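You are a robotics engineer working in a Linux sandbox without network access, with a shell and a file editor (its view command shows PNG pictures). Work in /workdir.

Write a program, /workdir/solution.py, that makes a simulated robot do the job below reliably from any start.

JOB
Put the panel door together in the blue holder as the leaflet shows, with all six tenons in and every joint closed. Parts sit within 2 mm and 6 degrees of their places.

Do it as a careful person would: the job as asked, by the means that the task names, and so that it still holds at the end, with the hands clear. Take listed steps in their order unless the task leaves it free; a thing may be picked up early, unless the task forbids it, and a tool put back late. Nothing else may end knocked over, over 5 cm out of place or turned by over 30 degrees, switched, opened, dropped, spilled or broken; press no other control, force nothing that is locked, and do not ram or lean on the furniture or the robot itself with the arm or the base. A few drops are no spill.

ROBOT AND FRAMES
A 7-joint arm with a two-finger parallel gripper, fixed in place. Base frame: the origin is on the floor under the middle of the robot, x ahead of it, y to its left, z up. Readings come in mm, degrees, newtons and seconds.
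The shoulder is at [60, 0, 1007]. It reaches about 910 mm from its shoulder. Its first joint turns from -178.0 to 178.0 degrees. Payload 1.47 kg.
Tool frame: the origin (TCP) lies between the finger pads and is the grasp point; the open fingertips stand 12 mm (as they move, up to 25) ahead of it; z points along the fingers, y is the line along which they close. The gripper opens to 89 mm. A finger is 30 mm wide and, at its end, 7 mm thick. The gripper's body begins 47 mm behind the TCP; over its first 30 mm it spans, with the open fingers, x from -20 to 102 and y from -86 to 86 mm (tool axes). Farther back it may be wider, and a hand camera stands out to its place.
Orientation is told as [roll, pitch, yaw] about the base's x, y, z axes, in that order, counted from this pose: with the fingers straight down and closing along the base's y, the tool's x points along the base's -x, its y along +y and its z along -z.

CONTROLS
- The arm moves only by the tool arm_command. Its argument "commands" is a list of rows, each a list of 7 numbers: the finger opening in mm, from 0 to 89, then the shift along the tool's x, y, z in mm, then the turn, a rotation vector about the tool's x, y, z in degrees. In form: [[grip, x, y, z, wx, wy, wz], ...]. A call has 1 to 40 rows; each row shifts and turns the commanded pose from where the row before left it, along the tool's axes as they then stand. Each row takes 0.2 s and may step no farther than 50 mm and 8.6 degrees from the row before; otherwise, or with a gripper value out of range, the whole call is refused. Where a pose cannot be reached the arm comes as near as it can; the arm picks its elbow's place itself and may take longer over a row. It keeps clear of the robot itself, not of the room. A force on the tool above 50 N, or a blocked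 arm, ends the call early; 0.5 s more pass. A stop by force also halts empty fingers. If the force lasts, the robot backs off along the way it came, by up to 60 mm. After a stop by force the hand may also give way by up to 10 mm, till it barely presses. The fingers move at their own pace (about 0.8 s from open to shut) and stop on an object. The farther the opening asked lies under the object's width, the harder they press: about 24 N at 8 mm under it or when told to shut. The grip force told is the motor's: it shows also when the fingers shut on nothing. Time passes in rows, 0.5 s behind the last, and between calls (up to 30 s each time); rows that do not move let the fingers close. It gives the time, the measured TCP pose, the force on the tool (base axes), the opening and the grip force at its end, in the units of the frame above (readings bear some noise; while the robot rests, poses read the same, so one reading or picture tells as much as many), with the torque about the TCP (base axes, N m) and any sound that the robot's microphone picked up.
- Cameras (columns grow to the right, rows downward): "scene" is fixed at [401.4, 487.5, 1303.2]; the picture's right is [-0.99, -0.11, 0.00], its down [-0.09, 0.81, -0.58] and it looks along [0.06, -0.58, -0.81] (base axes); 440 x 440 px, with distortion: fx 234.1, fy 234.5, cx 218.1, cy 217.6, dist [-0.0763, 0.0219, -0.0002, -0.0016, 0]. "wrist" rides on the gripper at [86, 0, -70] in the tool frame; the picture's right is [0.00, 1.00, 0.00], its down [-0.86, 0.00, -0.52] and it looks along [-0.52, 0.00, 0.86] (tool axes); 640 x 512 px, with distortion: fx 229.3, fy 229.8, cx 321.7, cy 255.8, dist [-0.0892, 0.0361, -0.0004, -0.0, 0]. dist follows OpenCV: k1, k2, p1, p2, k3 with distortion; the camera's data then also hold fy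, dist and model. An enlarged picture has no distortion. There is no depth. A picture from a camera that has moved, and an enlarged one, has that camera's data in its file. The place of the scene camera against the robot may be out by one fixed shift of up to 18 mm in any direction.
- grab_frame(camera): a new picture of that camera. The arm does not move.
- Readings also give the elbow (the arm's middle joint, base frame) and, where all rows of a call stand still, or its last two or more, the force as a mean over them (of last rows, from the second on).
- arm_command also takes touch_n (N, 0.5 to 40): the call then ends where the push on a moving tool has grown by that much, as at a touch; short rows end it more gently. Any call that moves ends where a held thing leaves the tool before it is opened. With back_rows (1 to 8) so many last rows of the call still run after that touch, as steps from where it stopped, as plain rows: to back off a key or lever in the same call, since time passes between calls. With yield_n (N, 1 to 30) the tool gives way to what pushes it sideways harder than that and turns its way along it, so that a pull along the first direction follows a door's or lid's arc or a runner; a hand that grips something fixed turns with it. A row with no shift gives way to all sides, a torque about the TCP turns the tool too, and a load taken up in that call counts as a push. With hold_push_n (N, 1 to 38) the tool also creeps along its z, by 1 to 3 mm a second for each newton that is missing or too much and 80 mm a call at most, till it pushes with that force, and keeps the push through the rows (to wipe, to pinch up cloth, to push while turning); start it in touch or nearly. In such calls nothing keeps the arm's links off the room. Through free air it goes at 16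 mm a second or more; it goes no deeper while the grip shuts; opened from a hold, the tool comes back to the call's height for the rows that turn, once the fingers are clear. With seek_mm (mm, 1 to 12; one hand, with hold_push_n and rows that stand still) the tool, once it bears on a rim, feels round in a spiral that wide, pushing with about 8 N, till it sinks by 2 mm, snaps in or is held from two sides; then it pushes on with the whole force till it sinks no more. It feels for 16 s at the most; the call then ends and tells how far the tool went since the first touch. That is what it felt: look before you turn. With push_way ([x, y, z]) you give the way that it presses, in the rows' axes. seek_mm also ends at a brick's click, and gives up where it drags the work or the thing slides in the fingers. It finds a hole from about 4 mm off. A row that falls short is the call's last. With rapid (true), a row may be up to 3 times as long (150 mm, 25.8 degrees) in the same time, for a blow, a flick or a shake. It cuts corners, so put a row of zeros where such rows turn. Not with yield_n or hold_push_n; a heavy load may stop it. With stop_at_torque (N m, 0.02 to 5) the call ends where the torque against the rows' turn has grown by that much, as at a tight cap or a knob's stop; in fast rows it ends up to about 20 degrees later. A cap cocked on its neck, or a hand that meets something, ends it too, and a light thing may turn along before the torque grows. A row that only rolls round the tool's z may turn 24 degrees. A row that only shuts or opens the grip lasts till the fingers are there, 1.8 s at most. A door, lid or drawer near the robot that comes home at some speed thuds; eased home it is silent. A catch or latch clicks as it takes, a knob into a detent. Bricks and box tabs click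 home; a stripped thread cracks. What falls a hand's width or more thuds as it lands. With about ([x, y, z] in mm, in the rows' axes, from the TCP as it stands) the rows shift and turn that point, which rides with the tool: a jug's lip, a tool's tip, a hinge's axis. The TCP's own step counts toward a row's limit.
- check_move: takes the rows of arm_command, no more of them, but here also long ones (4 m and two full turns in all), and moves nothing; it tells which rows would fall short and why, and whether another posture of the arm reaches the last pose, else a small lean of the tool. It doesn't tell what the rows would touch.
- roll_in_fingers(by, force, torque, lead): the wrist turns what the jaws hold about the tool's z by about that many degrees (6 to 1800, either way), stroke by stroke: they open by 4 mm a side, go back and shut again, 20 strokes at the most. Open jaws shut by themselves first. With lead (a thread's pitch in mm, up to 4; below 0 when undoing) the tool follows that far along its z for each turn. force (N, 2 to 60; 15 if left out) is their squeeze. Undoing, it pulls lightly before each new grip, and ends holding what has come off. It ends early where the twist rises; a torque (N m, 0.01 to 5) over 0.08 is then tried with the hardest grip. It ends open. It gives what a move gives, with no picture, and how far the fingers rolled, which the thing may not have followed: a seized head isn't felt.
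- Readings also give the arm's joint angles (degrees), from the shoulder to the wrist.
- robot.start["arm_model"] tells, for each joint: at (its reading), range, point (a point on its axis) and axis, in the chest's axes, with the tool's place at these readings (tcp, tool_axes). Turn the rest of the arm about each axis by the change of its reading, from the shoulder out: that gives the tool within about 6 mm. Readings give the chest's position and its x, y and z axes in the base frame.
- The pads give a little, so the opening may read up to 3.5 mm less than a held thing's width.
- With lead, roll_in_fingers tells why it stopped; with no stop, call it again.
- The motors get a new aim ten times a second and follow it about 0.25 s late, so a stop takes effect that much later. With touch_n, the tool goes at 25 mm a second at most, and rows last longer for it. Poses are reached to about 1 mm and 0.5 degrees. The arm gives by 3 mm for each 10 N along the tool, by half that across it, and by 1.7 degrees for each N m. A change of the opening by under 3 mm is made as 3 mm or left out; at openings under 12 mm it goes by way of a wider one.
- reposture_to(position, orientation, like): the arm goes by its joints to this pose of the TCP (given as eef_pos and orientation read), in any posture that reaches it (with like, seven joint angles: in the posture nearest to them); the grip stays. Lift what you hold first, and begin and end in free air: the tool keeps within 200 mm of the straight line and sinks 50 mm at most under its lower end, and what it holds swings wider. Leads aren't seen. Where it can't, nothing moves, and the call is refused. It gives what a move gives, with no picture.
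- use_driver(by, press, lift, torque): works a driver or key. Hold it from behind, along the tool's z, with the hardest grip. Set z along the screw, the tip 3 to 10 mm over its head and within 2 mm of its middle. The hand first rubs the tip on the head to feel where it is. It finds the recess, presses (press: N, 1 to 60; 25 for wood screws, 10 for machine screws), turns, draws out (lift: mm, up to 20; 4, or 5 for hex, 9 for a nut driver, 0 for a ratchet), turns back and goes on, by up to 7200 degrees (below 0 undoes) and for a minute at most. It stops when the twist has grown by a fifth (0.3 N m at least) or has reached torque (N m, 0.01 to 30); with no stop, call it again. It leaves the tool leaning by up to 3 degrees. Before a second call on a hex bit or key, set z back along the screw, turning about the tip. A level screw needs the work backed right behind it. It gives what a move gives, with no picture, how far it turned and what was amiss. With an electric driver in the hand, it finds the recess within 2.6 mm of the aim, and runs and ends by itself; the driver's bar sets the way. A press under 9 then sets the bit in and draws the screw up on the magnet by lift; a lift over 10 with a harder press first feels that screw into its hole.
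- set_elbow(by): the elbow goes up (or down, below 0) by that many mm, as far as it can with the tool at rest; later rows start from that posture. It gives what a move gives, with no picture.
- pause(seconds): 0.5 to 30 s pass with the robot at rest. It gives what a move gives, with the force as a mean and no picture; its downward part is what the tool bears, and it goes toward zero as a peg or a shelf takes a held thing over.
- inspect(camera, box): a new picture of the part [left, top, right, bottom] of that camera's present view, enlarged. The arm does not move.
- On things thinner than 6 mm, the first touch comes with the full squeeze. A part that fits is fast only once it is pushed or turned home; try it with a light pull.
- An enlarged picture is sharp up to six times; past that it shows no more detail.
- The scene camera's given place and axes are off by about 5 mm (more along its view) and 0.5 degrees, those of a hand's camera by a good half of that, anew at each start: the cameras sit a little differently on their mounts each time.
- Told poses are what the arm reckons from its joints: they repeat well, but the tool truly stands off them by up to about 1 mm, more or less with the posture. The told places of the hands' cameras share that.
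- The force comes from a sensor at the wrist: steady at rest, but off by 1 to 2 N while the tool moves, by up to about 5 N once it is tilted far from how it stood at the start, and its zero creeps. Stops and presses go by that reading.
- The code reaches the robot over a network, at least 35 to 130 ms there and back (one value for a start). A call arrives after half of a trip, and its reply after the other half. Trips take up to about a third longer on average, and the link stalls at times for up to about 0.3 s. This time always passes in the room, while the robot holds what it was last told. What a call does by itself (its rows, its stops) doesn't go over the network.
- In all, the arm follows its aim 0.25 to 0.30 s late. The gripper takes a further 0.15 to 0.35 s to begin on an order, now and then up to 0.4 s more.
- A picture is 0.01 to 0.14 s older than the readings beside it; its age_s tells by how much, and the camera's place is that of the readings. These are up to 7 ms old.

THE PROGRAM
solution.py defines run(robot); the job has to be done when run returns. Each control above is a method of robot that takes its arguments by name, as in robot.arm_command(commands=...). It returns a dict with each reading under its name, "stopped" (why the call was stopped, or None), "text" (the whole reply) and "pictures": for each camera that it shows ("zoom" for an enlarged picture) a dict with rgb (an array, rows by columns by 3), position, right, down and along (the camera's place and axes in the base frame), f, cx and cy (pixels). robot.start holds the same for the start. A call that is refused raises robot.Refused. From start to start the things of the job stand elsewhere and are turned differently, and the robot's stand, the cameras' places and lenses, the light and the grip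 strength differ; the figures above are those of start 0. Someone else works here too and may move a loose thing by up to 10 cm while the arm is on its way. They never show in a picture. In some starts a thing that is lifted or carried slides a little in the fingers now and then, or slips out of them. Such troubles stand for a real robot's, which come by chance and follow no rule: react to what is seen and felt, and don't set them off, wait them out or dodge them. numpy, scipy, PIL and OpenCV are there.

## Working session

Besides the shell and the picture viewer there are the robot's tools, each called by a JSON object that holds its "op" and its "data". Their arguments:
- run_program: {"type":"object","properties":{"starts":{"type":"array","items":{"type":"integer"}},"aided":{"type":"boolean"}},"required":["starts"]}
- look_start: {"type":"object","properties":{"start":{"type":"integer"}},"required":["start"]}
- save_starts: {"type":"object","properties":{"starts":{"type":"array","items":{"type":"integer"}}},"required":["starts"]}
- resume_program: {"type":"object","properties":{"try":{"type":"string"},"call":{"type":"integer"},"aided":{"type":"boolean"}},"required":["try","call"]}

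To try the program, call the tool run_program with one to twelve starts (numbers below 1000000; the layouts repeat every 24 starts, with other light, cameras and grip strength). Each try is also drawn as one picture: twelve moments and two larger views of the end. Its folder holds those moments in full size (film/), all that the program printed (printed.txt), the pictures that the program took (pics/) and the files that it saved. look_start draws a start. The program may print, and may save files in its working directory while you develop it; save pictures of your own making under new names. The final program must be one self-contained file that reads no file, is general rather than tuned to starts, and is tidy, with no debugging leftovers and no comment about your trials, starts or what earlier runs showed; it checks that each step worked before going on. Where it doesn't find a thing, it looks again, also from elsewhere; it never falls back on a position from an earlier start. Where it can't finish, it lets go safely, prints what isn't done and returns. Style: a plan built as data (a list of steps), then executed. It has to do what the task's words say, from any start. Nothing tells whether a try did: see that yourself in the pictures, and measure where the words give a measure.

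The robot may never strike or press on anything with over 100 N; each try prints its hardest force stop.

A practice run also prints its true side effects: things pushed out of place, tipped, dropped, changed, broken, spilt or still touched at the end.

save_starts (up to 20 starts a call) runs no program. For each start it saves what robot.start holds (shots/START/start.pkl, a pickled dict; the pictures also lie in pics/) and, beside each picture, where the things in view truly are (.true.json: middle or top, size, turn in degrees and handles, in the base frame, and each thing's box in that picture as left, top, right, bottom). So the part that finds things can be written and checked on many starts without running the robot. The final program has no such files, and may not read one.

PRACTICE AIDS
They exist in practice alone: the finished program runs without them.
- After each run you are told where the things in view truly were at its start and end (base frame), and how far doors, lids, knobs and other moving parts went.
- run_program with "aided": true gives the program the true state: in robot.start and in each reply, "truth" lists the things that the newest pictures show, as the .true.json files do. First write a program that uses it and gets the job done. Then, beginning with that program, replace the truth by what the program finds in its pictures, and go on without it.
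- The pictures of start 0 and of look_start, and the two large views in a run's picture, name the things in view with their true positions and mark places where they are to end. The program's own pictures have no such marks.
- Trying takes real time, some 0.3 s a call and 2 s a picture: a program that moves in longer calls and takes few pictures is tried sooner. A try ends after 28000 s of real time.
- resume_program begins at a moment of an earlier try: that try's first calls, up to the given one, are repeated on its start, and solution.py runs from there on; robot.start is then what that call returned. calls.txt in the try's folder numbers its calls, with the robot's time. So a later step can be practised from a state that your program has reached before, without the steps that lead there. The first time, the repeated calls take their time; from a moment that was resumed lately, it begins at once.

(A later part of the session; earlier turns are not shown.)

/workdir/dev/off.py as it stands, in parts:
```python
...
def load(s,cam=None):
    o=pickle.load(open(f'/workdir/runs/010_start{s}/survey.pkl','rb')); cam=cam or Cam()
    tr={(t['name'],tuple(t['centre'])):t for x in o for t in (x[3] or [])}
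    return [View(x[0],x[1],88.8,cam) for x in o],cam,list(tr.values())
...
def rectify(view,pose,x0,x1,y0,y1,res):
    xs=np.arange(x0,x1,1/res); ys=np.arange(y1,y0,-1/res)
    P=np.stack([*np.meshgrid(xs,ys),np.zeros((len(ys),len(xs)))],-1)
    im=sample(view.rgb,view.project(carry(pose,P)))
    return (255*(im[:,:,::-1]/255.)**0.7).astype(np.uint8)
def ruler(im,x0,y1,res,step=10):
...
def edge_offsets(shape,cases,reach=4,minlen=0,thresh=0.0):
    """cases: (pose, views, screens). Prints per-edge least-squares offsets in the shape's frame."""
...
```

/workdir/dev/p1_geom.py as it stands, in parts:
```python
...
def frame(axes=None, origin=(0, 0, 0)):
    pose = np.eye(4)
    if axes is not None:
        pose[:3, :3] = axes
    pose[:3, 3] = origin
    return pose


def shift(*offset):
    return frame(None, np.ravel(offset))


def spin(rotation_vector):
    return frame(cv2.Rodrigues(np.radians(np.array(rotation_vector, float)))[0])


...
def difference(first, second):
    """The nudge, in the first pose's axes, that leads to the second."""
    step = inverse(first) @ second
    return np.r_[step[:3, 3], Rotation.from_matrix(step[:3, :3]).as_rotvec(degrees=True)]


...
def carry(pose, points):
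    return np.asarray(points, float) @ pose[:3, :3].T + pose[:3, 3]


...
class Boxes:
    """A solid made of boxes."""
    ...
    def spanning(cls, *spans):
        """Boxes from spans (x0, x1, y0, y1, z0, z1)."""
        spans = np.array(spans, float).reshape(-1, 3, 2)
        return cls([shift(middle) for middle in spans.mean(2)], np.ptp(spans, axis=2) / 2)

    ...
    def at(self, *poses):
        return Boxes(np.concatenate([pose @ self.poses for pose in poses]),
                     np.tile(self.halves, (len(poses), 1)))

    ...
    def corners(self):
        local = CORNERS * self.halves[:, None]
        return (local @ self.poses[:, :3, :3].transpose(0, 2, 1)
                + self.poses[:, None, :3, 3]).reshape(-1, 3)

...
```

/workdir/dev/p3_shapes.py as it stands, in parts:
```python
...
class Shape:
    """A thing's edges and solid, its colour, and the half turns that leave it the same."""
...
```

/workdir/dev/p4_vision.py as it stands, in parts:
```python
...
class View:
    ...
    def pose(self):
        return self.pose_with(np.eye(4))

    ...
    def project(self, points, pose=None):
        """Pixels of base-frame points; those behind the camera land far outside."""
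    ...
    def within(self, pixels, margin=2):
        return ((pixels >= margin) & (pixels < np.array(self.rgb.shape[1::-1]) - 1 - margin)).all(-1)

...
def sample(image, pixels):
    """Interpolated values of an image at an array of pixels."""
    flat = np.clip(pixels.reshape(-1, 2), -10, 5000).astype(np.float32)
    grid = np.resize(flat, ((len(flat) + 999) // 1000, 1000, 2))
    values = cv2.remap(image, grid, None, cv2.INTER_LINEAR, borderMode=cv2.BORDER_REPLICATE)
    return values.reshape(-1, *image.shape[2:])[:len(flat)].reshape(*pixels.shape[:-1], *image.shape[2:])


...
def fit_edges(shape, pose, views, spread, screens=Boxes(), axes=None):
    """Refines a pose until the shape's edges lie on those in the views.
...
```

View /tmp/m.png

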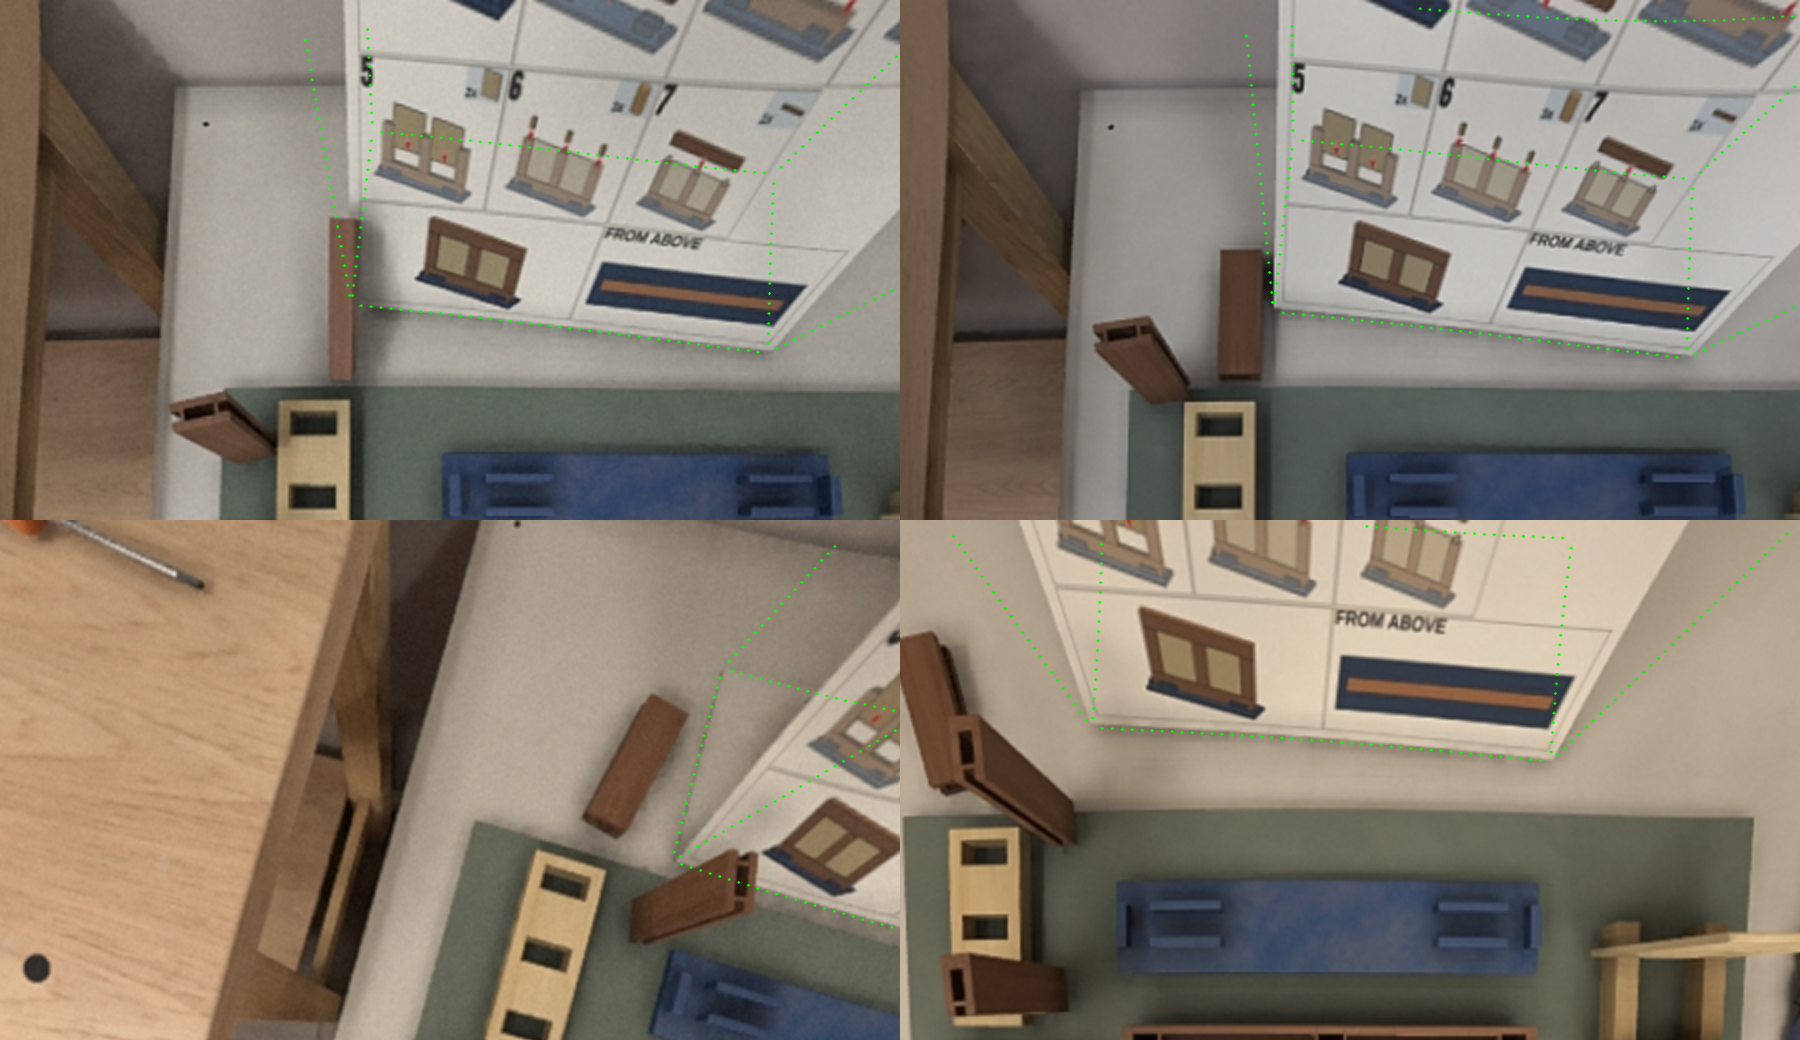

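```bash
cd /workdir/dev; cat > t3.py <<'E'
exec(open('/workdir/dev/off.py').read())
M=pickle.load(open('/workdir/dev/mounts.pkl','rb'))
r=[]
for s,i in ((7,2),(7,3),(5,2),(3,3)):
    views,cam,tr=load(s); cam.mount,P=M[s]
    L=[t for t in tr if 'leaflet' in t['name']][0]
    T=shift(*L['centre'][:2],P[2,3]-19)@spin(Z*L['yaw'])@shift(0,-96.5,3)@spin(X*55)
    r.append(ruler(rectify(views[i],T,-230,230,-20,200,2),-230,200,2))
cv2.imwrite('/tmp/m.png',np.vstack([np.hstack(r[:2]),np.hstack(r[2:])]))
E
python t3.py
```

```text
(no output)
```

View /tmp/m.png

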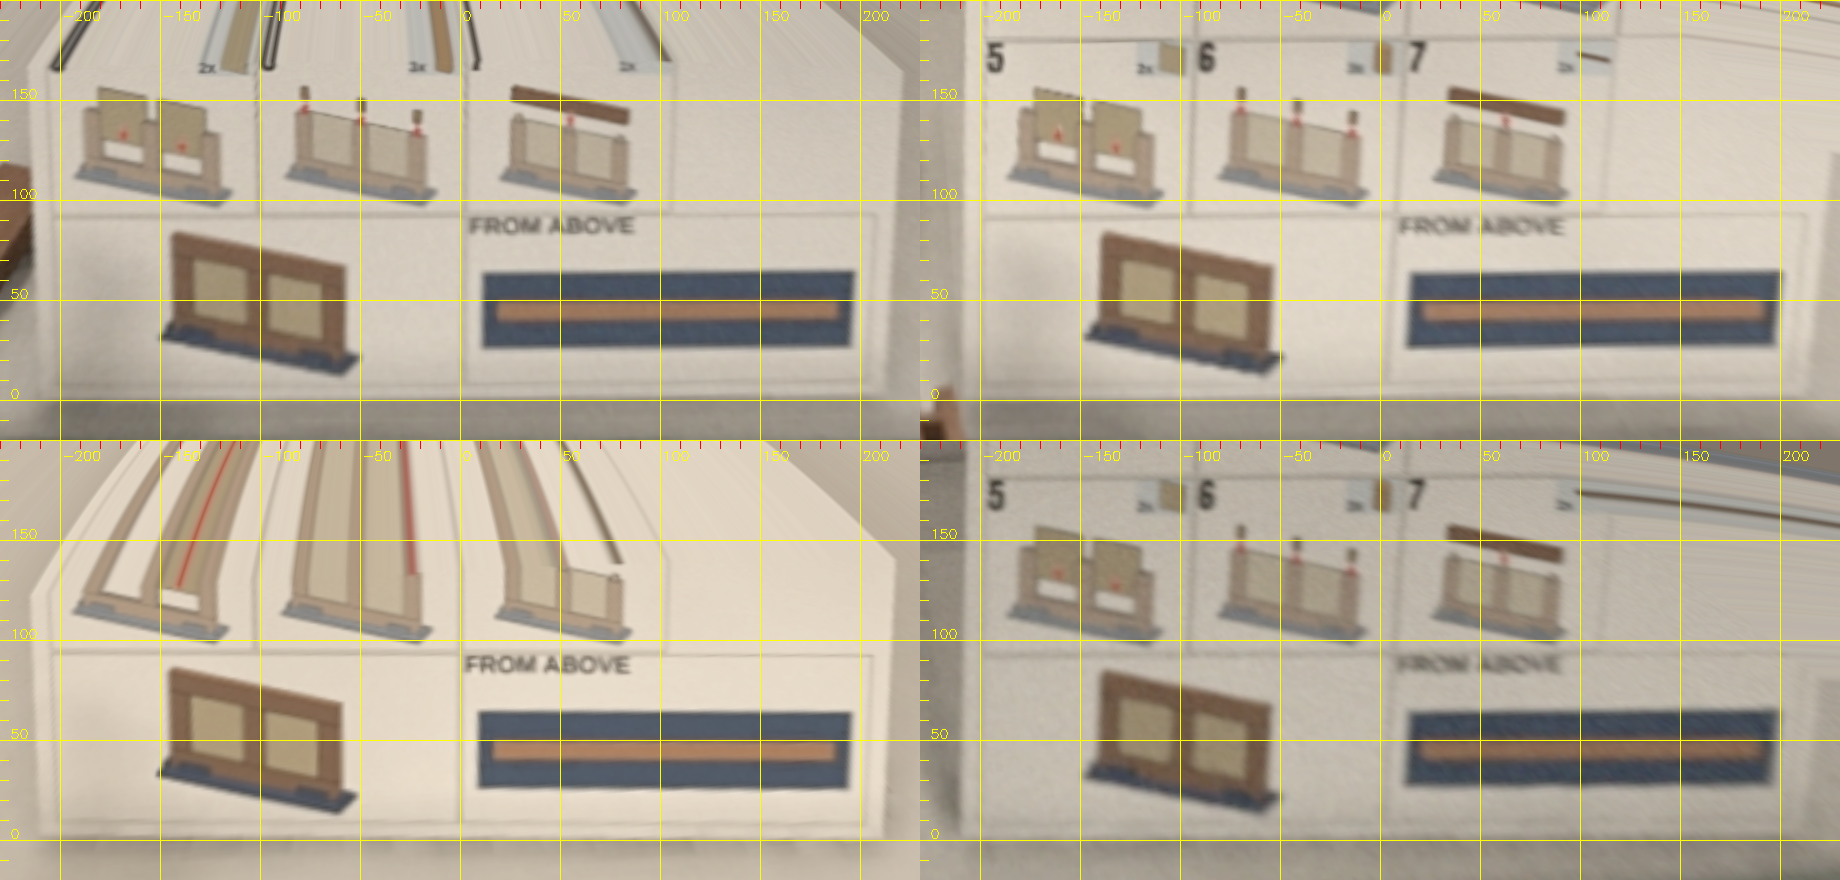

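```bash
cd /workdir/dev; cat > t3.py <<'E'
exec(open('/workdir/dev/off.py').read())
M=pickle.load(open('/workdir/dev/mounts.pkl','rb'))
S=Shape('l',rim(9,191,25,61,0)+rim(16.5,183.5,38.5,47.5,0)+rim(-210,210,0,300,0),[(-210,210,0,300,-3,-0.1)])
cases=[]
for s in (1,2,3,4,5,6,7,9,10):
    views,cam,tr=load(s); cam.mount,P=M[s]
    L=[t for t in tr if 'leaflet' in t['name']][0]
    T0=shift(*L['centre'][:2],P[2,3]-19)@spin(Z*L['yaw']); T=T0@shift(0,-96.5,3)@spin(X*60)
    for k in range(2):
        f=fit_edges(S,T,views[:5],[2,2,2,2,.5,.5]); T=f.pose
    print(s,difference(T0,T),round(f.support,2),f.points); cases.append((T,views[:5],Boxes()))
edge_offsets(S,cases,3)
E
python t3.py
```

```text
1 [  1.05 -99.36   9.28  57.43   0.05   0.46] 0.85 705
2 [ -0.19 -96.15   9.34  57.85   0.01   0.43] 0.89 914
3 [  1.06 -97.66   8.99  57.48   0.09   0.4 ] 0.9 844
4 [ -1.98 -97.72   9.44  56.87  -0.16   0.31] 0.9 909
5 [  0.01 -98.21   8.39  57.21  -0.39  -0.14] 0.89 765
6 [  0.5  -98.24   9.99  57.35  -0.05  -0.15] 0.86 729
7 [  1.72 -97.5    8.13  58.47   0.17   0.42] 0.89 806
9 [ -0.19 -96.72   7.25  58.58  -0.19   0.09] 0.84 773
10 [ -0.01 -97.76   8.23  58.09   0.07   0.26] 0.87 785
[ 9. 25.  0.] [191.  25.   0.] off [ 0.   -1.57 -0.96] n 852 mad 0.23
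[191.  25.   0.] [191.  61.   0.] off [ 1.04 -0.   -0.92] n 183 mad 0.19
[191.  61.   0.] [ 9. 61.  0.] off [-0.    1.87  0.29] n 750 mad 0.36
[ 9. 61.  0.] [ 9. 25.  0.] off [-0.46  0.   -0.87] n 223 mad 0.14
[16.5 38.5  0. ] [183.5  38.5   0. ] off [0.   0.2  0.06] n 767 mad 0.21
[183.5  38.5   0. ] [183.5  47.5   0. ] off [ 0.55 -0.   -0.21] n 99 mad 0.30
[183.5  47.5   0. ] [16.5 47.5  0. ] off [-0.    0.09 -0.36] n 736 mad 0.26
[16.5 47.5  0. ] [16.5 38.5  0. ] off [-0.26 -0.   -0.83] n 111 mad 0.12
[-210.    0.    0.] [210.   0.   0.] off [-0.   -1.37 -1.82] n 1949 mad 0.19
[210.   0.   0.] [210. 300.   0.] off [-0.17 -0.    0.43] n 692 mad 0.53
[-210.  300.    0.] [-210.    0.    0.] off [-0.09  0.    0.36] n 845 mad 0.30
```

```bash
cd /workdir/dev; sed -i 's/rim(9,191,25,61,0)+rim(16.5,183.5,38.5,47.5,0)+rim(-210,210,0,300,0)/rim(8.5,192,25,64.5,0)+rim(16,184.3,40,49.5,0)+rim(-210,210,0,300,0)/; s/spin(X\*60)/spin(X*57.5)/' t3.py; python t3.py
```

```text
1 [  0.62 -97.99   6.31  59.48   0.14   0.35] 0.97 701
2 [ -0.47 -94.84   5.84  59.72   0.07   0.32] 0.96 923
3 [  0.69 -96.38   5.92  59.85   0.03   0.33] 1.0 847
4 [ -2.23 -96.08   5.72  59.81   0.01   0.24] 1.0 917
5 [ -0.17 -96.91   5.79  59.36  -0.4   -0.19] 1.0 776
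6 [  0.14 -97.17   7.27  59.2    0.06  -0.3 ] 0.97 743
7 [  1.51 -96.66   5.88  59.74   0.05   0.33] 0.99 816
9 [ -0.5  -96.34   5.69  59.31  -0.14  -0.06] 0.99 777
10 [ -0.19 -96.68   5.64  59.79  -0.06   0.18] 1.0 795
[ 8.5 25.   0. ] [192.  25.   0.] off [ 0.   -0.47 -0.81] n 855 mad 0.23
[192.  25.   0.] [192.   64.5   0. ] off [ 0.25 -0.   -0.26] n 205 mad 0.12
[192.   64.5   0. ] [ 8.5 64.5  0. ] off [-0.    0.54  0.83] n 749 mad 0.19
[ 8.5 64.5  0. ] [ 8.5 25.   0. ] off [0.18 0.   0.04] n 246 mad 0.12
[16. 40.  0.] [184.3  40.    0. ] off [0.   0.13 0.14] n 769 mad 0.16
[184.3  40.    0. ] [184.3  49.5   0. ] off [ 0.04 -0.    0.24] n 99 mad 0.24
[184.3  49.5   0. ] [16.  49.5  0. ] off [-0.   -0.3  -0.35] n 734 mad 0.26
[16.  49.5  0. ] [16. 40.  0.] off [ 0.33 -0.   -0.1 ] n 111 mad 0.12
[-210.    0.    0.] [210.   0.   0.] off [ 0.   -0.38 -0.52] n 1943 mad 0.17
[210.   0.   0.] [210. 300.   0.] off [-0.05 -0.    0.13] n 699 mad 0.14
[-210.  300.    0.] [-210.    0.    0.] off [-0.14  0.    0.02] n 862 mad 0.14
```

```bash
cd /workdir/dev; python - <<'E'
import pickle,numpy as np,cv2
for n in ('ten','rail','panel'):
    o=pickle.load(open(f'/workdir/runs/009_start12/{n}.pkl','rb'))
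    print(n,type(o),len(o))
    if isinstance(o,dict): print({k:(type(v),list(v.keys()) if isinstance(v,dict) else None) for k,v in o.items()})
    else: print([ (type(v),list(v.keys()) if isinstance(v,dict) else len(v)) for v in o])
o=pickle.load(open('/workdir/runs/006_start2/geo.pkl','rb')); print(type(o),len(o)); print(o.keys() if isinstance(o,dict) else [type(x) for x in o])
E
ls /workdir/runs/009_start12/pics | head -40
```

```text
ten <class 'dict'> 9
{'position': (<class 'numpy.ndarray'>, None), 'right': (<class 'numpy.ndarray'>, None), 'down': (<class 'numpy.ndarray'>, None), 'along': (<class 'numpy.ndarray'>, None), 'f': (<class 'float'>, None), 'cx': (<class 'float'>, None), 'cy': (<class 'float'>, None), 'age_s': (<class 'float'>, None), 'rgb': (<class 'numpy.ndarray'>, None)}
rail <class 'dict'> 9
{'position': (<class 'numpy.ndarray'>, None), 'right': (<class 'numpy.ndarray'>, None), 'down': (<class 'numpy.ndarray'>, None), 'along': (<class 'numpy.ndarray'>, None), 'f': (<class 'float'>, None), 'cx': (<class 'float'>, None), 'cy': (<class 'float'>, None), 'age_s': (<class 'float'>, None), 'rgb': (<class 'numpy.ndarray'>, None)}
panel <class 'dict'> 9
{'position': (<class 'numpy.ndarray'>, None), 'right': (<class 'numpy.ndarray'>, None), 'down': (<class 'numpy.ndarray'>, None), 'along': (<class 'numpy.ndarray'>, None), 'f': (<class 'float'>, None), 'cx': (<class 'float'>, None), 'cy': (<class 'float'>, None), 'age_s': (<class 'float'>, None), 'rgb': (<class 'numpy.ndarray'>, None)}
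<class 'dict'> 11
dict_keys(['stile_end', 'stile_mid', 'holder_end', 'tenon', 'tenon_side', 'rack', 'endrail', 'midrail', 'panel', 'panel_corner', 'panel2'])
000_scene.json
000_scene.png
000_wrist.json
000_wrist.png
055_zoom.json
055_zoom.png
076_wrist.json
076_wrist.png
085_zoom.json
085_zoom.png
096_zoom.json
096_zoom.png
103_wrist.json
103_wrist.png
```

```bash
cd /workdir/dev; python - <<'E'
import pickle,numpy as np,cv2
g=lambda p:(255*(p['rgb'][:,:,::-1]/255.)**0.7).astype(np.uint8)
a=[g(pickle.load(open(f'/workdir/runs/009_start12/{n}.pkl','rb'))) for n in ('ten','rail','panel')]
o=pickle.load(open('/workdir/runs/006_start2/geo.pkl','rb'))
b=[g(o[k] if isinstance(o[k],dict) else o[k][0]) for k in ('tenon','tenon_side','holder_end')]
f=lambda L:np.hstack([cv2.resize(x,(600,480)) for x in L])
cv2.imwrite('/tmp/m.png',np.vstack([f(a),f(b)]))
E
```

```text
(no output)
```

View /tmp/m.png

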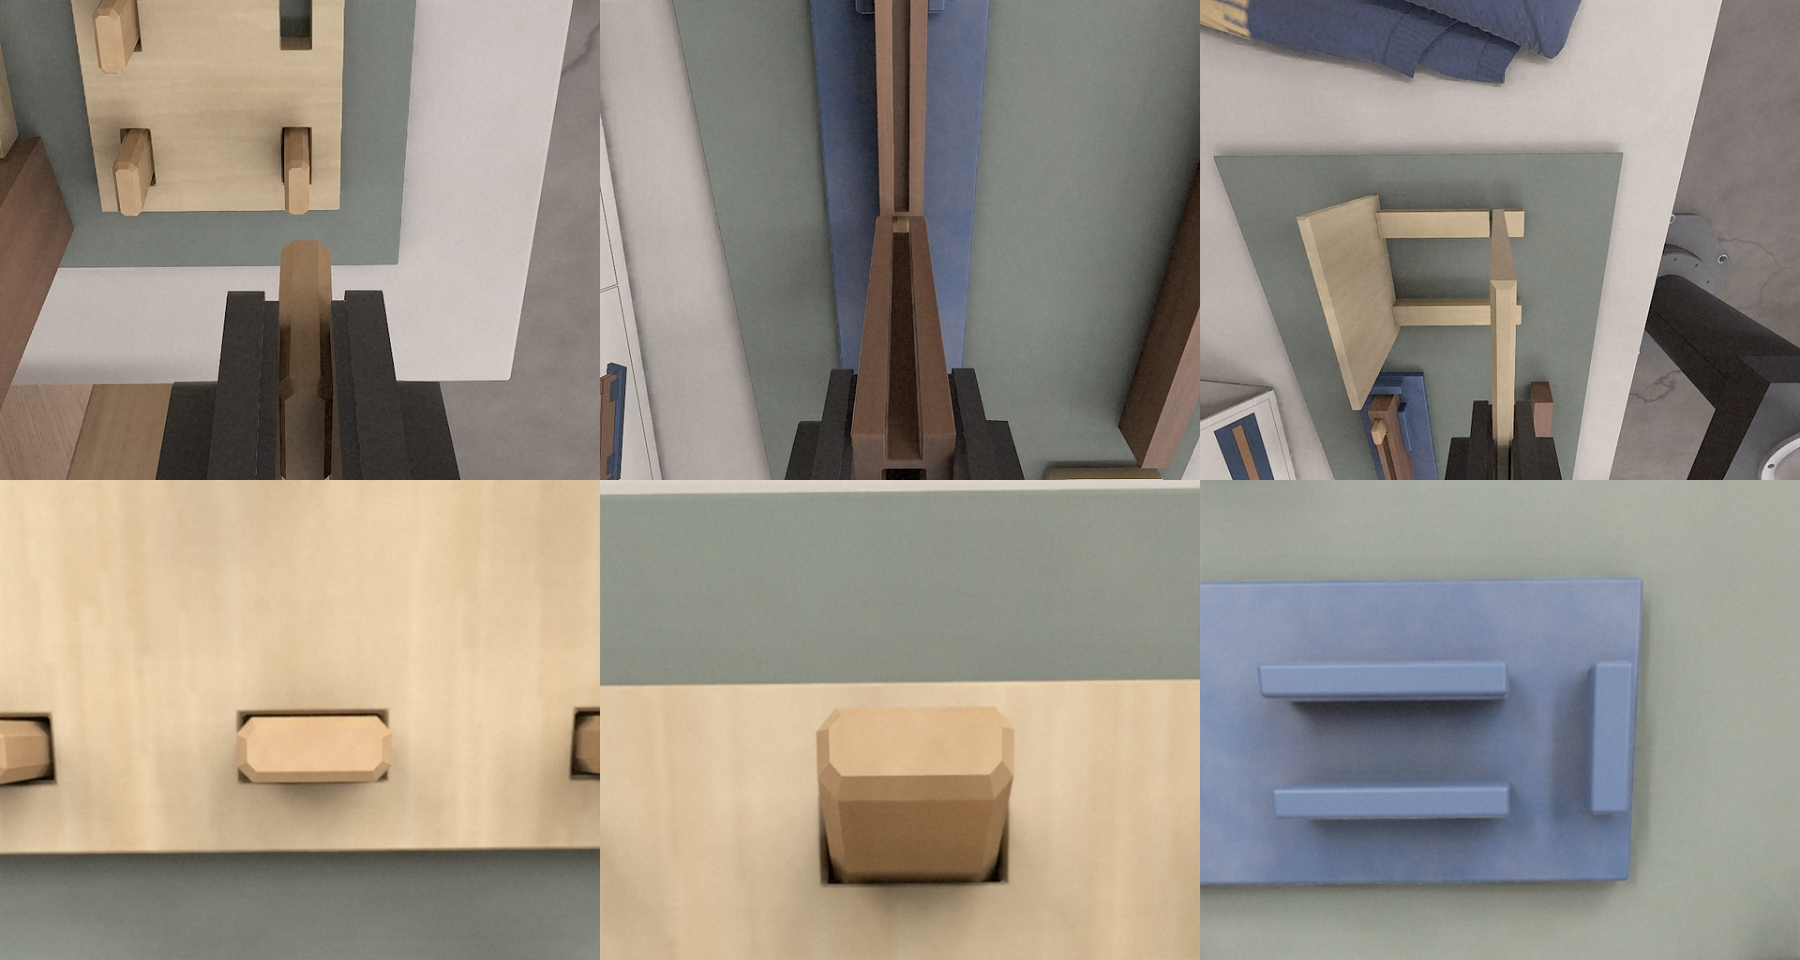

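```bash
cd /workdir/dev; python - <<'E'
import pickle,numpy as np,cv2
g=lambda p:(255*(p['rgb'][:,:,::-1]/255.)**0.9).astype(np.uint8)
o=pickle.load(open('/workdir/runs/006_start2/geo.pkl','rb'))
print(type(o['panel']))
a=cv2.resize(g(pickle.load(open(f'/workdir/runs/009_start12/panel.pkl','rb')))[200:360,220:420],(640,512),interpolation=cv2.INTER_CUBIC)
b=[g(o[k] if isinstance(o[k],dict) else o[k][0]) for k in ('panel','panel_corner')]
cv2.imwrite('/tmp/m.png',np.hstack([a]+b))
for k in o: p=o[k] if isinstance(o[k],dict) else o[k][0]; print(k,np.round(p['position'],1),np.round(p['along'],2),round(p['f']))
E
```

```text
<class 'dict'>
stile_end [440.2  85.1 919.1] [ 0.28 -0.   -0.96] 1107
stile_mid [440.  -64.2 919.2] [ 0.28 -0.   -0.96] 1116
holder_end [555.  130.9 925.6] [ 0.28 -0.   -0.96] 655
tenon [424.9 265.7 915.4] [ 0.28 -0.   -0.96] 1115
tenon_side [424.9 265.7 915.4] [ 0.28 -0.   -0.96] 1258
rack [424.9 265.7 915.4] [ 0.28 -0.   -0.96] 893
endrail [ 471.9  297.  1004.2] [ 0.28  0.   -0.96] 883
midrail [ 580.2  184.6 1004.3] [ 0.28 -0.   -0.96] 883
panel [ 369.6 -354.1 1016.2] [ 0.28  0.   -0.96] 544
panel_corner [ 369.6 -354.1 1016.2] [ 0.28  0.   -0.96] 1266
panel2 [ 369.6 -354.1 1016.2] [ 0.28  0.   -0.96] 651
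```

View /tmp/m.png

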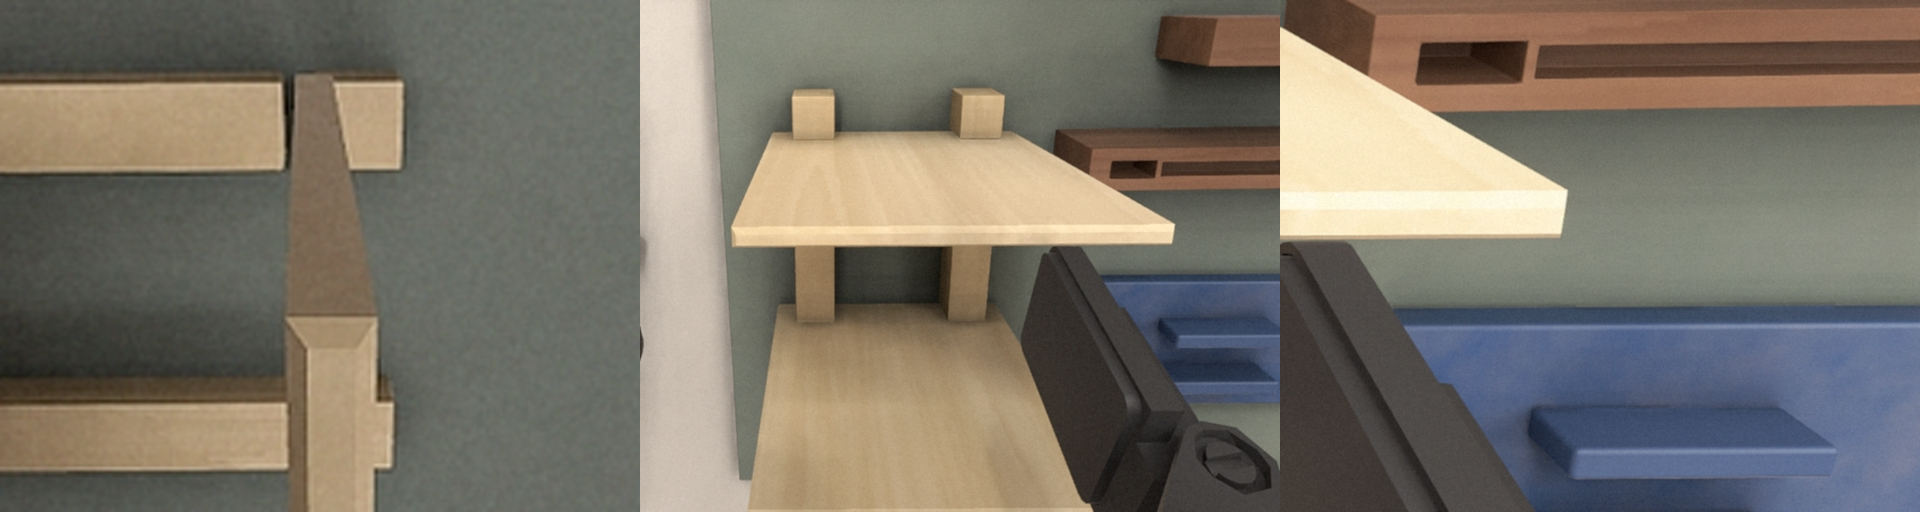

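```bash
cd /workdir/dev; cat > p3_shapes.py <<'E'
# ---------------------------------------------------------------- the kit

def ring(*corners):
    return list(zip(corners, corners[1:] + corners[:1]))


def oblong(x0, x1, y0, y1):
    return [(x0, y0), (x1, y0), (x1, y1), (x0, y1)]


def rim(outline, z):
    return ring(*[(x, y, z) for x, y in outline])


def prism(outline, z0, z1):
    """The edges of an upright prism."""
    return rim(outline, z0) + rim(outline, z1) + [((x, y, z0), (x, y, z1)) for x, y in outline]


def blocks(spans):
    return [edge for span in spans for edge in prism(oblong(*span[:4]), *span[4:])]


def centred(*halves):
    return [(-x, x, -y, y, -z, z) for x, y, z in halves]


class Shape:
    """A thing's edges and solid, its colour, and the half turns that leave it the same."""

    def __init__(self, name, edges, spans, colour=None, half_turns=()):
        self.name, self.colour = name, colour
        self.edges = np.array(edges, float)
        self.solid = Boxes.spanning(*spans)
        self.half = np.abs(self.edges).max((0, 1))
        self.hull = Boxes(np.eye(4), self.half)
        self.symmetries = [np.eye(4)] + [spin(axis * 180) for axis in half_turns]

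    def only(self, edges):
        return Shape(self.name, edges, [], self.colour).standing_in(self.solid)

    def standing_in(self, solid):
        self.solid = solid
        return self


JOINT_SPACING = 150.0
BOARD_TOP, TABLE_TOP = -10.0, -19.0
STILE_SLOTS = [edge for x0, x1, y in [(-160.2, -139.8, 4.2), (-137.7, -12.3, 3.5), (-10.2, 10.2, 4.2),
                                      (12.3, 137.7, 3.5), (139.8, 160.2, 4.2)]
               for edge in rim(oblong(x0, x1, -y, y), 20)]
RAIL_GROOVE = [edge for y in (-3.5, 3.5)
               for edge in ring((12.3, y, -62.5), (20, y, -62.5), (20, y, 62.5), (12.3, y, 62.5))[:3]]


def rail_shape(name, both_grooved):
    grooved = [(20, -10), (20, -3.5), (12.3, -3.5), (12.3, 3.5), (20, 3.5), (20, 10)]
    other = grooved if both_grooved else [(20, -10), (20, 10)]
    mortise = oblong(-10.2, 10.2, -4.2, 4.2)
    edges = prism(grooved + [(-x, -y) for x, y in other], -62.5, 62.5) + rim(mortise, 62.5) + rim(mortise, -62.5)
    spans = [(-20, 20, 3.5, 10, -62.5, 62.5), (-20, 20, -10, -3.5, -62.5, 62.5),
             (-12.3 if both_grooved else -20, 12.3, -10, 10, -62.5, 62.5)]
    return Shape(name, edges, spans, "brown", [X, Y, Z] if both_grooved else [X])


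def tenon_shape():
    def octagon(x, y, cut):
        half = [(x, cut - y), (x, y - cut), (x - cut, y), (cut - x, y)]
        return half + [(-a, -b) for a, b in half]

    tip = octagon(8.8, 2.8, 1.3)
    edges = prism(octagon(10, 4, 2), -16, 16) + rim(tip, 18) + rim(tip, -18)
    spans = centred((10, 2, 16), (9, 3, 16), (8, 4, 16), (8.8, 1.5, 18), (7.5, 2.8, 18))
    return Shape("tenon", edges, spans, "pale", [X, Y, Z])


def panel_shape():
    tip = oblong(-59.8, 59.8, -1.8, 1.8)
    edges = prism(oblong(-61, 61, -3, 3), -67, 67) + rim(tip, 69) + rim(tip, -69)
    return Shape("panel", edges, centred((61, 3, 67), (59.8, 1.8, 69)), "pale", [X, Y, Z])


def holder_shape():
    spans = [(-185, 185, -40, 40, BOARD_TOP, 0)]
    for end in (1, -1):
        spans += [(end * 170.7, end * 180.5, -18, 18, 0, 14)]
        spans += [(end * 90, end * 150, side * 10.7, side * 18.5, 0, 17.5) for side in (1, -1)]
    return Shape("holder", blocks(spans), spans, "blue")


def leaflet_shape():
    """Its origin lies on the table, under the middle of the sheet's lower edge."""
    print_marks = [edge for span in [(8.5, 192, 25, 64.5), (16, 184.3, 40, 49.5), (-210, 210, 0, 300)]
                   for edge in rim(oblong(*span), 0)]
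    solid = Boxes.spanning((-210, 210, 0, 300, -4, 0)).at(LEAFLET_FACE) + Boxes.spanning((-210, 210, 1, 193, 0, 4))
    return Shape("leaflet", carry(LEAFLET_FACE, print_marks), []).standing_in(solid)


# The parts board and its racks are told in the holder's frame.
BOARD_SPAN = (-390, 390, -225, 105, TABLE_TOP, BOARD_TOP)
RACK_SPANS = [(-332, -268, -86, 86, BOARD_TOP, 10), (-357, -213, -201, -114, BOARD_TOP, 2),
              (250, 270, -150, 4, BOARD_TOP, 12), (330, 350, -150, 4, BOARD_TOP, 12)]
TENON_SOCKETS = [shift(x, y, 8) for y in (-130, -185) for x in (-235, -285, -335)]
PANEL_SLOTS = [shift(300, y, 59) for y in (-23, -123)]
LEAFLET_FACE = shift(0, 0, 5.7) @ spin(X * 60)
LEAFLET_MARK = carry(LEAFLET_FACE, (100, 45, 0))

STILE = Shape("stile", blocks(centred((170, 10, 20))) + STILE_SLOTS, centred((170, 10, 20)), "brown", [Z])
END_RAIL = rail_shape("end rail", False)
MIDDLE_RAIL = rail_shape("middle rail", True)
TENON = tenon_shape()
PANEL = panel_shape()
HOLDER = holder_shape()
LEAFLET = leaflet_shape()
RACKS = Shape("racks", blocks(RACK_SPANS), RACK_SPANS, "pale")
BOARD = Shape("parts board", blocks([BOARD_SPAN]), [BOARD_SPAN])
FINGERS = Shape("open fingers", [
    edge for side in (1, -1) for edge in np.array([
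        ((14.55, 51.87, -6.3), (14.55, 51.87, 5.7)), ((14.39, 47.3, 9.7), (14.39, 50.7, 9.7)),
        ((-9.45, 44.4, 9.84), (8.55, 44.4, 9.84)), ((-15.23, 44.4, -21.3), (-15.23, 44.4, 4.7))]) * (1, side, 1)], [])


def assembly(things):
    """One shape out of several, each given with its pose."""
    solid = sum((shape.solid.at(pose) for shape, pose in things), Boxes())
    edges = np.concatenate([carry(pose, shape.edges) for shape, pose in things])
    return Shape("assembly", edges, []).standing_in(solid)


FIXTURES = assembly([(shape, np.eye(4)) for shape in (HOLDER, RACKS, BOARD)])


E
cat > t4.py <<'E'
exec(open('/workdir/dev/off.py').read())
M=pickle.load(open('/workdir/dev/mounts.pkl','rb'))
def tints(view):
    logs = np.log(cv2.GaussianBlur(view.rgb.astype(np.float32), (0, 0), 0.6) + 3)
    return logs[..., [0, 2]] - logs[..., [1]]
r=[]
for s,i in ((1,3),(6,4),(3,0),(8,2),(9,1),(10,3)):
    views,cam,tr=load(s); cam.mount,P=M[s]; v=views[i]; t=tints(v)
    pts=carry(P,[(x,y,-10) for x in range(-200,200,10) for y in (-60,60,80)]); px=v.project(pts); px=px[v.within(px)]
    b=np.median(sample(t,px),0); print(b)
    red,blue=np.moveaxis(t-b,2,0)
    im=(v.rgb[:,:,::-1]*0.5).astype(np.uint8)
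    im[(red-blue>0.3)&(red+0.8*blue>0.2)]=(0,0,255)
    im[(red-blue>0.22)&(red+0.8*blue<0.17)]=(0,255,255)
    im[blue-red>0.3]=(255,0,0)
    r.append(im[:400])
cv2.imwrite('/tmp/m.png',np.vstack([np.hstack(r[:3]),np.hstack(r[3:])]))
E
python t4.py
```

```text
[-0.08 -0.09]
[-0.08 -0.06]
[-0.03 -0.15]
[ 0.05 -0.19]
[-0.07 -0.07]
[-0.1  -0.08]
```

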